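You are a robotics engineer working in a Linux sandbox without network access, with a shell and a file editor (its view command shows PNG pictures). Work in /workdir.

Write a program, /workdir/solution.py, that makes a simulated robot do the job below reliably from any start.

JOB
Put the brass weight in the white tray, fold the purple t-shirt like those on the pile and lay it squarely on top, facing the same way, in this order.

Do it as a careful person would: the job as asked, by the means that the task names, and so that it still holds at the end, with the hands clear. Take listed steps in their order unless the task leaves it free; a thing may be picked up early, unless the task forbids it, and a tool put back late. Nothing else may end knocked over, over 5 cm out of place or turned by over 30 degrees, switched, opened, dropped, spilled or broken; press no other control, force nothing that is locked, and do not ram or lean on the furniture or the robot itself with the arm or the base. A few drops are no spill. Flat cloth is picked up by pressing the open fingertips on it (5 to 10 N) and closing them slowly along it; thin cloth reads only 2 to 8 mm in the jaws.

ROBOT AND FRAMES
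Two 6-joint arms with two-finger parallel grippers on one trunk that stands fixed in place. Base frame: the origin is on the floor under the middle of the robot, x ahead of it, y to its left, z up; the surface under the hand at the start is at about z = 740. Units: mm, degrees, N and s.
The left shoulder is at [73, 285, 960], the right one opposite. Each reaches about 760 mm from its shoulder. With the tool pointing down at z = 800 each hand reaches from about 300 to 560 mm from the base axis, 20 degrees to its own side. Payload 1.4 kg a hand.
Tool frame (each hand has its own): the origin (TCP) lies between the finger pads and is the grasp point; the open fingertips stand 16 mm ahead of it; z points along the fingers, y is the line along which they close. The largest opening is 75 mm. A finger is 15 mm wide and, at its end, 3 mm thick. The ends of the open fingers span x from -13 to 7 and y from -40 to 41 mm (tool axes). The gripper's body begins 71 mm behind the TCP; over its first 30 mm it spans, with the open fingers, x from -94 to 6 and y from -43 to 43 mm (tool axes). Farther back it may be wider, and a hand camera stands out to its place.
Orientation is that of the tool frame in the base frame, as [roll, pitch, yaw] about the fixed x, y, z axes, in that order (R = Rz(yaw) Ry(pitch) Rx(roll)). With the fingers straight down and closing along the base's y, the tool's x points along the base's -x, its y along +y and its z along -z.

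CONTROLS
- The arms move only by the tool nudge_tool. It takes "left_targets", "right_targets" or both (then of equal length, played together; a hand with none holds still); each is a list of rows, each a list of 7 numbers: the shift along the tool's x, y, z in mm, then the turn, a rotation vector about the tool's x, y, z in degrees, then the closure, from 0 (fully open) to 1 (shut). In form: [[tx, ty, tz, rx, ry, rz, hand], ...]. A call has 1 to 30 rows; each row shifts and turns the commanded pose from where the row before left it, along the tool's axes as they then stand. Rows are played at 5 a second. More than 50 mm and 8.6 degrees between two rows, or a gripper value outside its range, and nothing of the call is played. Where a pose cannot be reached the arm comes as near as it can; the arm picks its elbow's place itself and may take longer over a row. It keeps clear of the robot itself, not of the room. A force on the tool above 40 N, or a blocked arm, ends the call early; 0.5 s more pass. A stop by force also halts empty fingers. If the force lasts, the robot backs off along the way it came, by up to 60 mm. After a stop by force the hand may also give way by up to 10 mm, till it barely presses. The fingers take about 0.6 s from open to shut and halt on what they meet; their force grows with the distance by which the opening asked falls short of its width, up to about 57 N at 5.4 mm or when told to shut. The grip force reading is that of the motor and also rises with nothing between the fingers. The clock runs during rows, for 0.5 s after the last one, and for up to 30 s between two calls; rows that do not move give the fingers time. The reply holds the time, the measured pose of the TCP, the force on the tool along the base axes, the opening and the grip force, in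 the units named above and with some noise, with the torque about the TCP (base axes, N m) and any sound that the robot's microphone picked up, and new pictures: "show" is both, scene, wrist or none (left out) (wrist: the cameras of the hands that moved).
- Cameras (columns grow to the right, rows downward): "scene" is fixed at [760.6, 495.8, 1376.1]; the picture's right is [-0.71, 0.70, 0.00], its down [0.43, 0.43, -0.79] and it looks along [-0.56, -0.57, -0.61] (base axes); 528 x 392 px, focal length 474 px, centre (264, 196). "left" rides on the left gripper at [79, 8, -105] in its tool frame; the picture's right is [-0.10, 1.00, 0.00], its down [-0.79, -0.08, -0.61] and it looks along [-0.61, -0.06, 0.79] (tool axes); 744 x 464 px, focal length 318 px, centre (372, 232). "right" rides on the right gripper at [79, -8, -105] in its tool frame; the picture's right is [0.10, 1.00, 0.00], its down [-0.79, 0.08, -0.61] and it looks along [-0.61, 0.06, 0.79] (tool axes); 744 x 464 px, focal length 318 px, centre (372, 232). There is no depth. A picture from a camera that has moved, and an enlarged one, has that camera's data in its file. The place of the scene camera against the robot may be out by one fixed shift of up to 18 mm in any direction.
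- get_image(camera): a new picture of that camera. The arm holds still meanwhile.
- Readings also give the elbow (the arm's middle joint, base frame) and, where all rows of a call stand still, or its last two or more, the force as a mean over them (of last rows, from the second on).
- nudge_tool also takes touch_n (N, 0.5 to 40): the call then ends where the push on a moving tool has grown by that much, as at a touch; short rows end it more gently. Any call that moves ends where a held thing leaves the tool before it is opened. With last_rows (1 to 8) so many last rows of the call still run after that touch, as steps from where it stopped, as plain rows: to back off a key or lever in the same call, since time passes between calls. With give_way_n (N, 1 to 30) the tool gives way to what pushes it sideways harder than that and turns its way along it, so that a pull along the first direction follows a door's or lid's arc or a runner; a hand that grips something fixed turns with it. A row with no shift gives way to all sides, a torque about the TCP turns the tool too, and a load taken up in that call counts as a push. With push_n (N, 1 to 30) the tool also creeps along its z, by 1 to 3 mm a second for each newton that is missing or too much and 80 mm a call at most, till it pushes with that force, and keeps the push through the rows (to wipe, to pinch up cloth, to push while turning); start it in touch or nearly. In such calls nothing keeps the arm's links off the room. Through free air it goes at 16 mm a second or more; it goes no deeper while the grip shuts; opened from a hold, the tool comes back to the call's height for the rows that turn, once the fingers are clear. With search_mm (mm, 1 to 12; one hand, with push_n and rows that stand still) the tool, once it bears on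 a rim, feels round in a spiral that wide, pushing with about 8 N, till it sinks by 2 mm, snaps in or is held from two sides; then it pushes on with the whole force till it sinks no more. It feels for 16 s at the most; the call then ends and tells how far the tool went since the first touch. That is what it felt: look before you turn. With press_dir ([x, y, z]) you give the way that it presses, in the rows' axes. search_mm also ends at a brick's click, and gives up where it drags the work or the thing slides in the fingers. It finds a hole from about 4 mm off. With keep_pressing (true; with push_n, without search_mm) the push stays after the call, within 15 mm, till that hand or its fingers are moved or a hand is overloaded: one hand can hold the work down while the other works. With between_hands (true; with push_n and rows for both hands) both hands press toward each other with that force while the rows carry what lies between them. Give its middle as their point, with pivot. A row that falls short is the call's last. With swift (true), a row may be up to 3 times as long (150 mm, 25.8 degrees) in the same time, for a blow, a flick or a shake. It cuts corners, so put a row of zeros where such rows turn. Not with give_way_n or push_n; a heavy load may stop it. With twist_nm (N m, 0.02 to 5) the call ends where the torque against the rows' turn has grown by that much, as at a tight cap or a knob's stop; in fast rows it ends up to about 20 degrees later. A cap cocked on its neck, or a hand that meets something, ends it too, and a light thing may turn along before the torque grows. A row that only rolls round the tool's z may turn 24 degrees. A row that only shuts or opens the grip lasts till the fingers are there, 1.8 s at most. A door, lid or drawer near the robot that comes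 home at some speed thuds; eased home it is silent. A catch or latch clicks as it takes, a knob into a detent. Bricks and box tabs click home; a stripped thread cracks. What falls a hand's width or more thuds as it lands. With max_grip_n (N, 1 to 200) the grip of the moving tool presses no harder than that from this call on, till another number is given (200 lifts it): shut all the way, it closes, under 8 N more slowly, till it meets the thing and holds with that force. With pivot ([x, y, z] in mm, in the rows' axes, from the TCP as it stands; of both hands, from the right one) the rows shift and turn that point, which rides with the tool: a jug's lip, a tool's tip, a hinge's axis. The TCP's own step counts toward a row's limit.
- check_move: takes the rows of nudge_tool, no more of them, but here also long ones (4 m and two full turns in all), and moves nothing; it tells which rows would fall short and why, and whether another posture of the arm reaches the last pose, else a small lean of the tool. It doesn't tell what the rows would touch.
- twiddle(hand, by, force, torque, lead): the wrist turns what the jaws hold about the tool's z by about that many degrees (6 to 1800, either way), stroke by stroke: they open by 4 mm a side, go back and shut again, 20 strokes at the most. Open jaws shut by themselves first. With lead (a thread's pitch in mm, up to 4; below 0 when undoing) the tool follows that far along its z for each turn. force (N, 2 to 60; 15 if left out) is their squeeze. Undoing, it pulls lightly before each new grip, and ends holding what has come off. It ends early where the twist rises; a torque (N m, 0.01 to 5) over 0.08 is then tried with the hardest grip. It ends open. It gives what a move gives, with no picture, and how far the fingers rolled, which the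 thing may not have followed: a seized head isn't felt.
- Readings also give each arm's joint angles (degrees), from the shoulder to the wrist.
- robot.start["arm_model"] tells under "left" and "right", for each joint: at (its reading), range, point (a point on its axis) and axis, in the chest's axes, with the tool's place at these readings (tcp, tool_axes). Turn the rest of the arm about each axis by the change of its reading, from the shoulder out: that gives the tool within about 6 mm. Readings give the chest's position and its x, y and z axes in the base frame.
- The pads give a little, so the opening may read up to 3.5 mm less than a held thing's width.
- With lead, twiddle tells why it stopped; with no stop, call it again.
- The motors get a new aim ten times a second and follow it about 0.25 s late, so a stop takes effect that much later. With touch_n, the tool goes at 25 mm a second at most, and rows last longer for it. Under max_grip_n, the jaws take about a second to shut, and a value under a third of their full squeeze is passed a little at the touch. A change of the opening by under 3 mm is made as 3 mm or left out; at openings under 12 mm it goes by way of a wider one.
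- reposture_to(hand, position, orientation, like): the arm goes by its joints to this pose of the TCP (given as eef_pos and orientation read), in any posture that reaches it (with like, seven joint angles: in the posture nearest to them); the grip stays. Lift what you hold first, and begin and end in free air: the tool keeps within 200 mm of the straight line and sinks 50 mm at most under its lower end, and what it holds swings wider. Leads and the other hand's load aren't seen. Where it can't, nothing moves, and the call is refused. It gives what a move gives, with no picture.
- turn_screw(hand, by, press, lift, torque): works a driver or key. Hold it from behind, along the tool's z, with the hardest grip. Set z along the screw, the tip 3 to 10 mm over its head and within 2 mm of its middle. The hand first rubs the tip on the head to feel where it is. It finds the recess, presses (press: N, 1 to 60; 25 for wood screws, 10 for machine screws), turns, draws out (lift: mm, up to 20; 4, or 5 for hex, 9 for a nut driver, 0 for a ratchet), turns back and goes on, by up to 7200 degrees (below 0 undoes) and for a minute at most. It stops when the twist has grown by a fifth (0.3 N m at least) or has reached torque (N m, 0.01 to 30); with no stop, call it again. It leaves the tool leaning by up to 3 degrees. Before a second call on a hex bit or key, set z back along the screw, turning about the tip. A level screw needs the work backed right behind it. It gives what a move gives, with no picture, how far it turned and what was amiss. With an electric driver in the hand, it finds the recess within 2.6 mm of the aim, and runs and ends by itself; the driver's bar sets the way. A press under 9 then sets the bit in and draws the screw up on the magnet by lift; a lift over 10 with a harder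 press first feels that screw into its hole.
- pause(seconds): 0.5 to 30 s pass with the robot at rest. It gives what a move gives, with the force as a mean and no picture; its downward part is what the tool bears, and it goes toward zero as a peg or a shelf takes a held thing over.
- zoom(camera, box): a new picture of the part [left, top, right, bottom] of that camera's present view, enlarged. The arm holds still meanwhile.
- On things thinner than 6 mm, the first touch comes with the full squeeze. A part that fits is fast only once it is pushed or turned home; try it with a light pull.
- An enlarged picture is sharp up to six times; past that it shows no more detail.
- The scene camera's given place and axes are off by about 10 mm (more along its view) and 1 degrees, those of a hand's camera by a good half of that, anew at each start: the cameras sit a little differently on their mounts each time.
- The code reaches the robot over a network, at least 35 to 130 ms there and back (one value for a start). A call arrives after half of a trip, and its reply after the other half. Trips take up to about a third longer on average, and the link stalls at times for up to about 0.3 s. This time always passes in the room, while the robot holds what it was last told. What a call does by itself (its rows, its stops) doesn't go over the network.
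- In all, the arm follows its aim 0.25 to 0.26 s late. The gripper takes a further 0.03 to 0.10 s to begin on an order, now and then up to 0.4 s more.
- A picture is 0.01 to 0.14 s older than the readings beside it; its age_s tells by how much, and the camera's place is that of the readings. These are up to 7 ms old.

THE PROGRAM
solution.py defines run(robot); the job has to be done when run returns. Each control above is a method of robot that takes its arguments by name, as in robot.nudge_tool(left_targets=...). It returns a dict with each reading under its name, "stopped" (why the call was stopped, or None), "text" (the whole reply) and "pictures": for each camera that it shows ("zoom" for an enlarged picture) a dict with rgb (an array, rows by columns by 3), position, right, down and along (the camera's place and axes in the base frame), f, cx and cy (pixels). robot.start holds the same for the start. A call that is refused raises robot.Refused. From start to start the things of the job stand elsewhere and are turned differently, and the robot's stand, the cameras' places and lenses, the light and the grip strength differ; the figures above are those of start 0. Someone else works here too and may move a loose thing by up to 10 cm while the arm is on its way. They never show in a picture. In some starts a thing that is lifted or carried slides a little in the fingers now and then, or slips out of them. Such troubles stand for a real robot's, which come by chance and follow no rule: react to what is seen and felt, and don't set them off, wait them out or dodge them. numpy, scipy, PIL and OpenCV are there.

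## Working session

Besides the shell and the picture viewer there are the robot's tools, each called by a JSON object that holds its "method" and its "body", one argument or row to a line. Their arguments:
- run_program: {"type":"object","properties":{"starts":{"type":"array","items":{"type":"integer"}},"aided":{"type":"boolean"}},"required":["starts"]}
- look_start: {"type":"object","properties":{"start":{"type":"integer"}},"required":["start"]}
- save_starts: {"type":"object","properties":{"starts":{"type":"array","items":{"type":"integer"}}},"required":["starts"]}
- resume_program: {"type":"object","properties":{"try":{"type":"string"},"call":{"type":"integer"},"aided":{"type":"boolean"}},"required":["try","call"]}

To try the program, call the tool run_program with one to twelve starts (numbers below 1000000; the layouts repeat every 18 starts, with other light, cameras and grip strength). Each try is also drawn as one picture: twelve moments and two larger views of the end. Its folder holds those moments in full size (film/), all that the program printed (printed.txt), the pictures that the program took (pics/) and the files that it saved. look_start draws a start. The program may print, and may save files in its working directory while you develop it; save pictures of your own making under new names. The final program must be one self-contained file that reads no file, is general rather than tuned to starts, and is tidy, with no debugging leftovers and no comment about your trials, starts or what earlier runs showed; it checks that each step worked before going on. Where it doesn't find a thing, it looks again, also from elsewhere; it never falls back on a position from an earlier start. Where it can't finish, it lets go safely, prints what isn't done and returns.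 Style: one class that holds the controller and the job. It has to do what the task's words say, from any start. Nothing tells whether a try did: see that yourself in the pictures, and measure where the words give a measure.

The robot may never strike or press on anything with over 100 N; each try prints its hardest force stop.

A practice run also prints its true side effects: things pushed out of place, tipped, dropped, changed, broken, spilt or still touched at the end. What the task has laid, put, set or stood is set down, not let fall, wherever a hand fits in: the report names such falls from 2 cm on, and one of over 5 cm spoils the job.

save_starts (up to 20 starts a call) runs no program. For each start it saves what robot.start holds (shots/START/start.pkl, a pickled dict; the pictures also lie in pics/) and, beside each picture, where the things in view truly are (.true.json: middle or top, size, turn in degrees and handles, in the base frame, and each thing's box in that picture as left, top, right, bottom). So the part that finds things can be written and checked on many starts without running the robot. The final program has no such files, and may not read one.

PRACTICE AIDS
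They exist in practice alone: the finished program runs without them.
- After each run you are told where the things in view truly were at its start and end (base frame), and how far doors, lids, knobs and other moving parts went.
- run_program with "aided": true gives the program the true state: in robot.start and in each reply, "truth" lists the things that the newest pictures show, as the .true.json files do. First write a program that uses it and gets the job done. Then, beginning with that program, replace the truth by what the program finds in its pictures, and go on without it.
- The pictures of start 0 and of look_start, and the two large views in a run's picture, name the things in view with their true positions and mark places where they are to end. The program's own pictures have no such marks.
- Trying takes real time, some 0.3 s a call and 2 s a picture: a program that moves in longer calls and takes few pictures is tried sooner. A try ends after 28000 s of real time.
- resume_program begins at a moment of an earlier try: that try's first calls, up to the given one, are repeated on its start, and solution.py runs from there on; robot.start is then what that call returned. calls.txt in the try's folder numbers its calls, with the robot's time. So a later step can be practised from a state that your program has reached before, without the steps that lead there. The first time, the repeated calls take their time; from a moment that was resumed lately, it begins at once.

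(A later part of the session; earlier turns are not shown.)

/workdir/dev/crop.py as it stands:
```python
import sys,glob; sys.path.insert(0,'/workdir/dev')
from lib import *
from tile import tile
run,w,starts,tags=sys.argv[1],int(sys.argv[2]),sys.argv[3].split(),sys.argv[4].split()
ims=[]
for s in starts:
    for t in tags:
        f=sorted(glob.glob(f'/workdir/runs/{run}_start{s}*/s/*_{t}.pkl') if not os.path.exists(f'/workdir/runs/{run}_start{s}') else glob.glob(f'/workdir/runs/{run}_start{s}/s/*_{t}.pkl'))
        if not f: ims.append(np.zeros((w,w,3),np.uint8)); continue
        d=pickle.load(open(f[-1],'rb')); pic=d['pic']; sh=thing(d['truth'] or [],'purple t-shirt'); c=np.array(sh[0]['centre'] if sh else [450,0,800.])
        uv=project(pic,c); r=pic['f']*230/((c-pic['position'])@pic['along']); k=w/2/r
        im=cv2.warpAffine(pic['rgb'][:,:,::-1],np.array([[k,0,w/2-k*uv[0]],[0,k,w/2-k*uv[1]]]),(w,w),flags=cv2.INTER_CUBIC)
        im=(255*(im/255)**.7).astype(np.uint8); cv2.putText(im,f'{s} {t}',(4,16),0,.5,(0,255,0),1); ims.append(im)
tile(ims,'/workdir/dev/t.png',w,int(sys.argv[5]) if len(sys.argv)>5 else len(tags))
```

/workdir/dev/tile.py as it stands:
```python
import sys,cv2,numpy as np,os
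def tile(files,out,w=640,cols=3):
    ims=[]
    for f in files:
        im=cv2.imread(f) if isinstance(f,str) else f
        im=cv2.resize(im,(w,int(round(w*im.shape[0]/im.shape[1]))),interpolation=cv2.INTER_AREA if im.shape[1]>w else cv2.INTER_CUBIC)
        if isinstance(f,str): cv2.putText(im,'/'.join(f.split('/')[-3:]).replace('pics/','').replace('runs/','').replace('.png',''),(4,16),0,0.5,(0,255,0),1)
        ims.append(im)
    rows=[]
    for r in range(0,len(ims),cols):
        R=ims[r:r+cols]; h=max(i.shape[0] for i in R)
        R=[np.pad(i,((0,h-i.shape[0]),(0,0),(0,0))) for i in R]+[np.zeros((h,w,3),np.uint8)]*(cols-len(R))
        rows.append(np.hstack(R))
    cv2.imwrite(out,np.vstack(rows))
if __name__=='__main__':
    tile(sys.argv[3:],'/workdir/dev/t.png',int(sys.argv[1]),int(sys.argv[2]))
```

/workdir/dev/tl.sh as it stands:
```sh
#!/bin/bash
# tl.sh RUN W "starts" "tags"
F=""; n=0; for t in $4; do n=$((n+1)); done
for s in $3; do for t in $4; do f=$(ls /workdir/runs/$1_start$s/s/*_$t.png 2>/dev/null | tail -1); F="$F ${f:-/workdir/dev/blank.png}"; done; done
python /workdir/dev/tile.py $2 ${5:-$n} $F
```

{"method": "run_program", "body": {
  "starts": [13,31,49,67,85,103,139,175],
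  "aided": true
}}

```text
start 13: the program ran to its end; ended at 99 s after 75 calls; force stops 0; side effects: none; picture: runs/011_start13/film.png
truly, at the start (base frame, mm): brass weight middle [324.0, -23.0, 757.0], turned 72.0 degrees; white tray top [469.0, 348.0, 752.0], turned 84.0 degrees; purple t-shirt middle [529.0, -255.0, 742.0], its own corners (two of the hem, then the upper outer ends) [[298.0, -88.0, 742.0], [298.0, -421.0, 742.0], [644.0, -507.0, 743.0], [644.0, -3.0, 743.0]], the middle of its top edge [732.0, -255.0, 742.0], 100% lying open; folded purple t-shirt middle [445.0, 177.0, 779.0], turned -95.0 degrees; folded purple t-shirt middle [455.0, 175.0, 758.0], turned -98.0 degrees; shirt pile board middle [448.0, 231.0, 744.0], turned -96.0 degrees; white tray middle [469.0, 348.0, 759.0], turned -96.0 degrees
truly, at the end (base frame, mm): brass weight middle [472.0, 347.0, 769.0], turned 128.0 degrees; white tray top [469.0, 348.0, 752.0], turned 84.0 degrees; purple t-shirt middle [445.0, 179.0, 800.0], its own corners (two of the hem, then the upper outer ends) [[558.0, 263.0, 775.0], [535.0, 110.0, 800.0], [507.0, 176.0, 795.0], [530.0, 248.0, 803.0]], the middle of its top edge [552.0, 168.0, 792.0], 32% lying open; white tray middle [469.0, 348.0, 759.0], turned -96.0 degrees; folded purple t-shirt middle [445.0, 177.0, 779.0], turned -95.0 degrees; shirt pile board middle [448.0, 231.0, 744.0], turned -96.0 degrees; folded purple t-shirt middle [455.0, 175.0, 758.0], turned -98.0 degrees

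start 31: the program ran to its end; ended at 94 s after 75 calls; force stops 0; side effects: none; picture: runs/011_start31/film.png
truly, at the start (base frame, mm): brass weight middle [324.0, -23.0, 757.0], turned 72.0 degrees; white tray top [469.0, 348.0, 752.0], turned 84.0 degrees; purple t-shirt middle [529.0, -255.0, 742.0], its own corners (two of the hem, then the upper outer ends) [[298.0, -88.0, 742.0], [298.0, -421.0, 742.0], [644.0, -507.0, 743.0], [644.0, -3.0, 743.0]], the middle of its top edge [732.0, -255.0, 742.0], 100% lying open; folded purple t-shirt middle [445.0, 177.0, 779.0], turned -95.0 degrees; folded purple t-shirt middle [455.0, 175.0, 758.0], turned -98.0 degrees; shirt pile board middle [448.0, 231.0, 744.0], turned -96.0 degrees; white tray middle [469.0, 348.0, 759.0], turned -96.0 degrees
truly, at the end (base frame, mm): brass weight middle [472.0, 351.0, 769.0], turned 130.0 degrees; white tray top [469.0, 348.0, 752.0], turned 84.0 degrees; purple t-shirt middle [437.0, 176.0, 800.0], its own corners (two of the hem, then the upper outer ends) [[530.0, 276.0, 752.0], [532.0, 100.0, 796.0], [506.0, 188.0, 795.0], [500.0, 164.0, 803.0]], the middle of its top edge [547.0, 178.0, 791.0], 31% lying open; white tray middle [469.0, 348.0, 759.0], turned -96.0 degrees; folded purple t-shirt middle [445.0, 177.0, 779.0], turned -95.0 degrees; shirt pile board middle [448.0, 231.0, 744.0], turned -96.0 degrees; folded purple t-shirt middle [455.0, 175.0, 758.0], turned -98.0 degrees

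start 49: the program ran to its end; ended at 97 s after 73 calls; force stops 0; side effects: none; picture: runs/011_start49/film.png
truly, at the start (base frame, mm): brass weight middle [324.0, -23.0, 757.0], turned 72.0 degrees; white tray top [469.0, 348.0, 752.0], turned 84.0 degrees; purple t-shirt middle [529.0, -255.0, 742.0], its own corners (two of the hem, then the upper outer ends) [[298.0, -88.0, 742.0], [298.0, -421.0, 742.0], [644.0, -507.0, 743.0], [644.0, -3.0, 743.0]], the middle of its top edge [732.0, -255.0, 742.0], 100% lying open; folded purple t-shirt middle [445.0, 177.0, 779.0], turned -95.0 degrees; folded purple t-shirt middle [455.0, 175.0, 758.0], turned -98.0 degrees; shirt pile board middle [448.0, 231.0, 744.0], turned -96.0 degrees; white tray middle [469.0, 348.0, 759.0], turned -96.0 degrees
truly, at the end (base frame, mm): brass weight middle [473.0, 348.0, 769.0], turned 129.0 degrees; white tray top [469.0, 348.0, 752.0], turned 84.0 degrees; purple t-shirt middle [434.0, 179.0, 802.0], its own corners (two of the hem, then the upper outer ends) [[542.0, 278.0, 792.0], [522.0, 135.0, 795.0], [514.0, 204.0, 795.0], [489.0, 170.0, 800.0]], the middle of its top edge [543.0, 188.0, 792.0], 30% lying open; white tray middle [469.0, 348.0, 759.0], turned -96.0 degrees; folded purple t-shirt middle [446.0, 177.0, 779.0], turned -95.0 degrees; shirt pile board middle [448.0, 231.0, 744.0], turned -96.0 degrees; folded purple t-shirt middle [456.0, 175.0, 758.0], turned -98.0 degrees

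start 67: the program ran to its end; ended at 104 s after 75 calls; force stops 0; side effects: none; picture: runs/011_start67/film.png
truly, at the start (base frame, mm): brass weight middle [324.0, -23.0, 757.0], turned 72.0 degrees; white tray top [469.0, 348.0, 752.0], turned 84.0 degrees; purple t-shirt middle [529.0, -255.0, 742.0], its own corners (two of the hem, then the upper outer ends) [[298.0, -88.0, 742.0], [298.0, -421.0, 742.0], [644.0, -507.0, 743.0], [644.0, -3.0, 743.0]], the middle of its top edge [732.0, -255.0, 742.0], 100% lying open; folded purple t-shirt middle [445.0, 177.0, 779.0], turned -95.0 degrees; folded purple t-shirt middle [455.0, 175.0, 758.0], turned -98.0 degrees; shirt pile board middle [448.0, 231.0, 744.0], turned -96.0 degrees; white tray middle [469.0, 348.0, 759.0], turned -96.0 degrees
truly, at the end (base frame, mm): brass weight middle [473.0, 347.0, 769.0], turned 129.0 degrees; white tray top [469.0, 348.0, 752.0], turned 84.0 degrees; purple t-shirt middle [424.0, 179.0, 800.0], its own corners (two of the hem, then the upper outer ends) [[534.0, 289.0, 754.0], [532.0, 146.0, 799.0], [476.0, 217.0, 795.0], [451.0, 139.0, 808.0]], the middle of its top edge [529.0, 174.0, 798.0], 29% lying open; white tray middle [469.0, 348.0, 759.0], turned -96.0 degrees; folded purple t-shirt middle [446.0, 177.0, 779.0], turned -95.0 degrees; shirt pile board middle [448.0, 231.0, 744.0], turned -96.0 degrees; folded purple t-shirt middle [455.0, 175.0, 758.0], turned -97.0 degrees

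start 85: the program ran to its end; ended at 90 s after 69 calls; force stops 0; side effects: none; picture: runs/011_start85/film.png
truly, at the start (base frame, mm): brass weight middle [324.0, -23.0, 757.0], turned 72.0 degrees; white tray top [469.0, 348.0, 752.0], turned 84.0 degrees; purple t-shirt middle [529.0, -255.0, 742.0], its own corners (two of the hem, then the upper outer ends) [[298.0, -88.0, 742.0], [298.0, -421.0, 742.0], [644.0, -507.0, 743.0], [644.0, -2.0, 743.0]], the middle of its top edge [732.0, -255.0, 742.0], 100% lying open; folded purple t-shirt middle [445.0, 177.0, 779.0], turned -95.0 degrees; folded purple t-shirt middle [455.0, 175.0, 758.0], turned -98.0 degrees; shirt pile board middle [448.0, 232.0, 744.0], turned -96.0 degrees; white tray middle [469.0, 348.0, 759.0], turned -96.0 degrees
truly, at the end (base frame, mm): brass weight middle [472.0, 346.0, 769.0], turned 130.0 degrees; white tray top [469.0, 348.0, 752.0], turned 84.0 degrees; purple t-shirt middle [423.0, 176.0, 801.0], its own corners (two of the hem, then the upper outer ends) [[529.0, 285.0, 761.0], [521.0, 108.0, 794.0], [475.0, 183.0, 795.0], [481.0, 155.0, 806.0]], the middle of its top edge [531.0, 169.0, 791.0], 29% lying open; white tray middle [469.0, 348.0, 759.0], turned -96.0 degrees; folded purple t-shirt middle [445.0, 177.0, 779.0], turned -95.0 degrees; shirt pile board middle [448.0, 232.0, 744.0], turned -96.0 degrees; folded purple t-shirt middle [455.0, 175.0, 758.0], turned -98.0 degrees

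start 103: the program ran to its end; ended at 88 s after 72 calls; force stops 0; side effects: none; picture: runs/011_start103/film.png
truly, at the start (base frame, mm): brass weight middle [324.0, -23.0, 757.0], turned 72.0 degrees; white tray top [469.0, 348.0, 752.0], turned 84.0 degrees; purple t-shirt middle [529.0, -255.0, 742.0], its own corners (two of the hem, then the upper outer ends) [[298.0, -88.0, 742.0], [298.0, -421.0, 742.0], [644.0, -507.0, 743.0], [644.0, -3.0, 743.0]], the middle of its top edge [732.0, -255.0, 742.0], 100% lying open; folded purple t-shirt middle [445.0, 177.0, 779.0], turned -95.0 degrees; folded purple t-shirt middle [455.0, 175.0, 758.0], turned -98.0 degrees; shirt pile board middle [448.0, 231.0, 744.0], turned -96.0 degrees; white tray middle [469.0, 348.0, 759.0], turned -96.0 degrees
truly, at the end (base frame, mm): brass weight middle [472.0, 347.0, 769.0], turned 128.0 degrees; white tray top [469.0, 348.0, 752.0], turned 84.0 degrees; purple t-shirt middle [436.0, 176.0, 801.0], its own corners (two of the hem, then the upper outer ends) [[539.0, 291.0, 763.0], [542.0, 88.0, 804.0], [486.0, 204.0, 795.0], [500.0, 179.0, 795.0]], the middle of its top edge [539.0, 168.0, 798.0], 30% lying open; white tray middle [469.0, 348.0, 759.0], turned -96.0 degrees; folded purple t-shirt middle [445.0, 177.0, 779.0], turned -95.0 degrees; shirt pile board middle [448.0, 231.0, 744.0], turned -96.0 degrees; folded purple t-shirt middle [455.0, 175.0, 758.0], turned -98.0 degrees

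start 139: the program ran to its end; ended at 97 s after 72 calls; force stops 0; side effects: none; picture: runs/011_start139/film.png
truly, at the start (base frame, mm): brass weight middle [324.0, -23.0, 757.0], turned 72.0 degrees; white tray top [469.0, 348.0, 752.0], turned 84.0 degrees; purple t-shirt middle [529.0, -255.0, 742.0], its own corners (two of the hem, then the upper outer ends) [[298.0, -88.0, 742.0], [298.0, -421.0, 742.0], [644.0, -507.0, 743.0], [644.0, -3.0, 743.0]], the middle of its top edge [732.0, -255.0, 742.0], 100% lying open; folded purple t-shirt middle [445.0, 177.0, 779.0], turned -95.0 degrees; folded purple t-shirt middle [455.0, 175.0, 758.0], turned -98.0 degrees; shirt pile board middle [448.0, 231.0, 744.0], turned -96.0 degrees; white tray middle [469.0, 348.0, 759.0], turned -96.0 degrees
truly, at the end (base frame, mm): brass weight middle [471.0, 346.0, 769.0], turned 128.0 degrees; white tray top [469.0, 348.0, 752.0], turned 84.0 degrees; purple t-shirt middle [430.0, 185.0, 799.0], its own corners (two of the hem, then the upper outer ends) [[538.0, 288.0, 768.0], [538.0, 100.0, 796.0], [487.0, 194.0, 795.0], [479.0, 158.0, 802.0]], the middle of its top edge [538.0, 190.0, 793.0], 31% lying open; white tray middle [469.0, 348.0, 759.0], turned -96.0 degrees; folded purple t-shirt middle [445.0, 177.0, 779.0], turned -95.0 degrees; shirt pile board middle [448.0, 231.0, 744.0], turned -96.0 degrees; folded purple t-shirt middle [455.0, 175.0, 758.0], turned -98.0 degrees

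start 175: the program ran to its end; ended at 97 s after 74 calls; force stops 0; side effects: none; picture: runs/011_start175/film.png
truly, at the start (base frame, mm): brass weight middle [324.0, -23.0, 757.0], turned 72.0 degrees; white tray top [469.0, 348.0, 752.0], turned 84.0 degrees; purple t-shirt middle [529.0, -255.0, 742.0], its own corners (two of the hem, then the upper outer ends) [[298.0, -88.0, 742.0], [298.0, -421.0, 742.0], [644.0, -507.0, 743.0], [644.0, -3.0, 743.0]], the middle of its top edge [732.0, -255.0, 742.0], 100% lying open; folded purple t-shirt middle [445.0, 177.0, 779.0], turned -95.0 degrees; folded purple t-shirt middle [455.0, 175.0, 758.0], turned -98.0 degrees; shirt pile board middle [448.0, 231.0, 744.0], turned -96.0 degrees; white tray middle [469.0, 348.0, 759.0], turned -96.0 degrees
truly, at the end (base frame, mm): brass weight middle [475.0, 349.0, 769.0], turned 129.0 degrees; white tray top [469.0, 348.0, 752.0], turned 84.0 degrees; purple t-shirt middle [444.0, 184.0, 798.0], its own corners (two of the hem, then the upper outer ends) [[549.0, 265.0, 750.0], [543.0, 101.0, 796.0], [499.0, 162.0, 795.0], [525.0, 263.0, 795.0]], the middle of its top edge [550.0, 174.0, 795.0], 33% lying open; white tray middle [469.0, 348.0, 759.0], turned -96.0 degrees; folded purple t-shirt middle [445.0, 177.0, 779.0], turned -95.0 degrees; shirt pile board middle [448.0, 231.0, 744.0], turned -96.0 degrees; folded purple t-shirt middle [455.0, 175.0, 758.0], turned -98.0 degrees
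```

```bash
cd /workdir; python dev/crop.py 011 310 "13 31 49 67 85 103 139 175" "scene_h2 scene_mid scene_endzoom" 6; for s in 13 31 49 67 85 103 139 175; do echo $s $(grep -h -E "^half  |reach|EXC|INSET|MOUNT" runs/011_start$s/log.txt | sed 's/ t=.*w=/ w=/; s/INSET left/L/; s/INSET right/R/; s/\] \[.*/]/' | cut -c1-110); done
```

```text
13 MOUNT left [-2.8 2.6 -0.9] MOUNT right [ 4. -0.2 -3.2] L -4.0 R 18.5 L 3.5 R 12.0 L 8.0 R 10.5 half l w=2.0 g=53.9 half r w=6.0 g=7.1
31 MOUNT left [-10.2 0.7 5.6] MOUNT right [-10.1 2.1 3.5] L 1.0 R 20.0 L 7.5 R 18.0 L 14.0 R 16.5 half l w=6.4 g=13.7 half r w=6.4 g=17.8
49 MOUNT left [-14.2 0.2 8.3] MOUNT right [-9.6 -0.1 10.5] L -8.5 R 7.0 L 3.0 L 10.5 half l w=7.8 g=47.0 half r w=6.6 g=6.9
67 MOUNT left [-2.1 -1.4 -7.1] MOUNT right [-2. 0.3 2.1] L 2.0 R 30.0 L 5.0 R 21.5 L 13.5 R 12.5 half l w=8.3 g=8.5 half r w=5.7 g=54.0
85 MOUNT left [-2.9 -0.4 -3.9] MOUNT right [-12.5 -4.2 5.9] L 19.0 R 19.0 half l w=7.8 g=21.5 half r w=7.4 g=15.4
103 MOUNT left [0.2 6.4 2.8] MOUNT right [ 2.2 -1.1 3.9] L -8.5 R -6.0 L 10.0 R 9.5 half l w=4.8 g=54.2 half r w=4.4 g=53.8
139 MOUNT left [-7. 1. 9.7] MOUNT right [-8.5 5.7 12.2] L -18.5 R 17.0 L 11.5 R 14.0 half l w=6.4 g=29.4 half r w=4.5 g=53.8
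175 MOUNT left [-6.5 -6.9 -1.6] MOUNT right [-0.5 -1.6 4.1] L -4.5 R 20.0 L 6.5 R 14.0 L 11.5 half l w=3.5 g=6.3 half r w=4.3 g=18.2
```

View /workdir/dev/t.png

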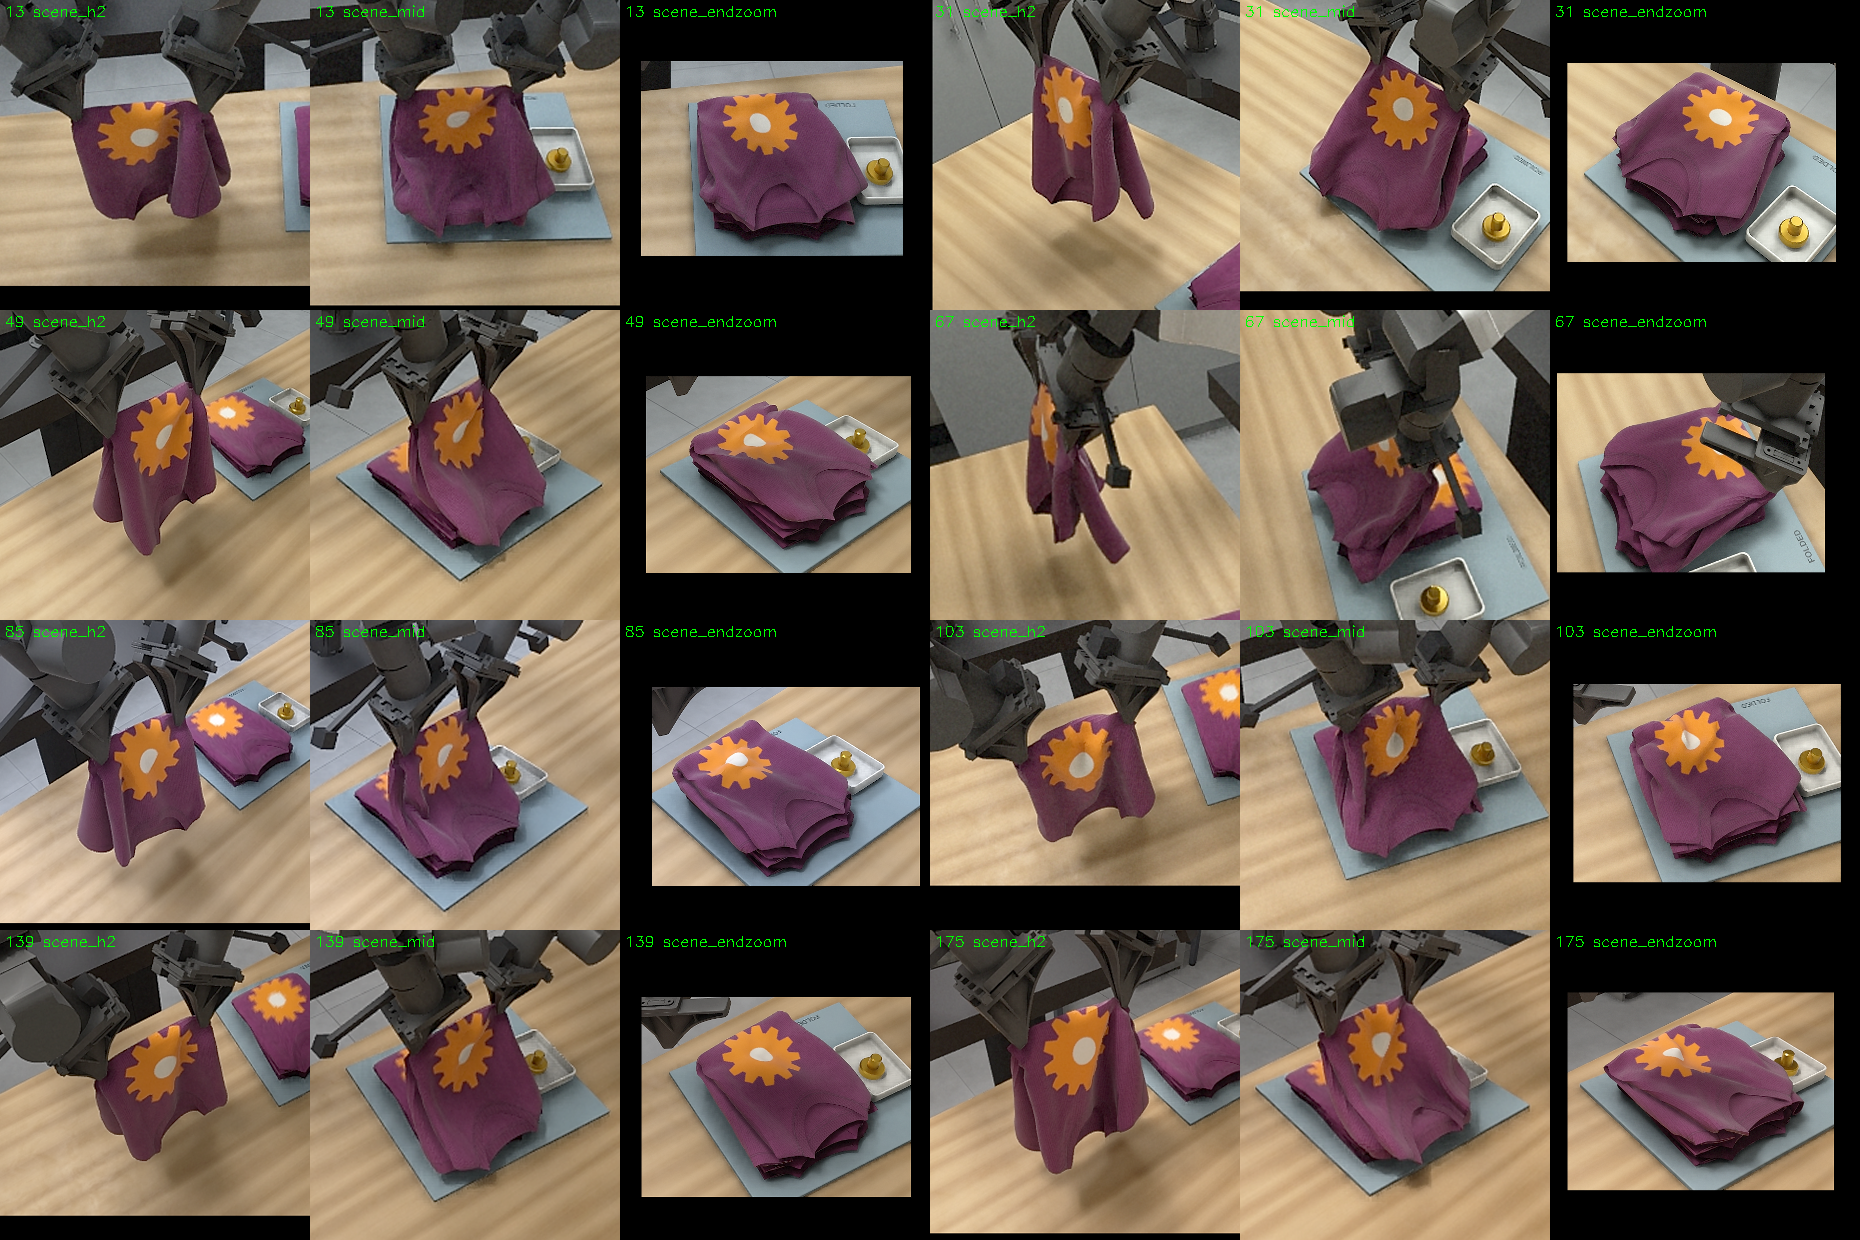

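```bash
cd /workdir; for s in 13 31 49 67 85 103 139 175; do echo $s; grep -h -E "LOOK (strip|h1|h2|over|end)" runs/011_start$s/log.txt | sed "s/'centre.*'top_z'/top/; s/'lies_open.*'neck'//; s/'own_corners'://; s/LOOK //" | tr -d "{},:" | awk '{printf "%s %s hemL %s %s %s hemR %s %s %s | ", $1,$3,$4,$5,$6,$7,$8,$9}' | tr -d '[]'; echo; grep -h -E "STRIP" runs/011_start$s/log.txt | cut -c1-70; done; dev/tl.sh 011 470 "31 49 67 85 103 139" "scene_endzoom left_end" 4
```

```text
13
strip 762 hemL 268 -84 742 hemR 283 -170 742 | h1 899 hemL 366 -112 742 hemR 393 -204 742 | h2 1037 hemL 484 -46 786 hemR 503 -201 820 | over 1016 hemL 576 273 775 hemR 591 110 801 | end 838 hemL 558 263 775 hemR 535 110 800 | 
STRIP [ 493.2 -132.2  749.8] 1.1511782544127729 177.23208324387429
31
strip 763 hemL 267 -87 742 hemR 279 -153 741 | h1 901 hemL 365 -105 742 hemR 381 -178 742 | h2 1039 hemL 479 -44 808 hemR 485 -194 821 | over 1021 hemL 575 262 787 hemR 592 116 805 | end 839 hemL 530 276 752 hemR 532 100 796 | 
STRIP [ 488.9 -131.3  745.7] 0.4647271746204319 172.4295553929344
49
strip 763 hemL 268 -82 742 hemR 289 -152 741 | h1 904 hemL 381 -99 742 hemR 401 -167 742 | h2 1042 hemL 496 -68 801 hemR 497 -180 828 | over 1023 hemL 583 252 789 hemR 583 127 814 | end 827 hemL 542 278 792 hemR 522 135 795 | 
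STRIP [ 497.4 -131.7  748.7] 0.6222687388904877 181.34755372100324
67
strip 765 hemL 273 -88 742 hemR 297 -156 742 | h1 904 hemL 389 -106 742 hemR 404 -163 741 | h2 1047 hemL 507 -62 806 hemR 500 -165 823 | over 1027 hemL 584 259 797 hemR 574 151 804 | end 828 hemL 534 289 754 hemR 532 146 799 | 
STRIP [ 502.2 -124.7  748.5] 1.820221332752144 159.8939791861186
85
strip 762 hemL 270 -82 742 hemR 289 -152 741 | h1 908 hemL 382 -104 742 hemR 405 -171 742 | h2 1049 hemL 506 -66 800 hemR 502 -207 830 | over 1030 hemL 580 259 795 hemR 588 122 810 | end 826 hemL 529 285 761 hemR 521 108 794 | 
STRIP [ 498.1 -136.6  746. ] -0.9706109022442428 168.14771116114878
103
strip 765 hemL 270 -83 742 hemR 288 -194 742 | h1 902 hemL 373 -94 742 hemR 391 -197 742 | h2 1039 hemL 495 -47 799 hemR 486 -216 816 | over 1023 hemL 586 267 787 hemR 576 91 796 | end 831 hemL 539 291 763 hemR 542 88 804 | 
STRIP [ 499.4 -134.3  748.3] 2.713496498512487 190.32241337884705
139
strip 762 hemL 264 -83 742 hemR 272 -174 742 | h1 903 hemL 377 -99 742 hemR 391 -185 742 | h2 1040 hemL 479 -69 802 hemR 492 -215 815 | over 1016 hemL 584 260 789 hemR 591 113 792 | end 820 hemL 538 288 768 hemR 538 100 796 | 
STRIP [ 489.2 -134.1  749. ] 1.1852613896907394 179.84546162428182
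175
strip 762 hemL 271 -80 742 hemR 282 -169 742 | h1 898 hemL 365 -112 742 hemR 383 -195 742 | h2 1037 hemL 478 -43 788 hemR 493 -216 811 | over 1019 hemL 566 272 777 hemR 583 97 793 | end 825 hemL 549 265 750 hemR 543 101 796 | 
STRIP [ 495.8 -132.7  747.7] 1.144151429687901 183.3283992011803
```

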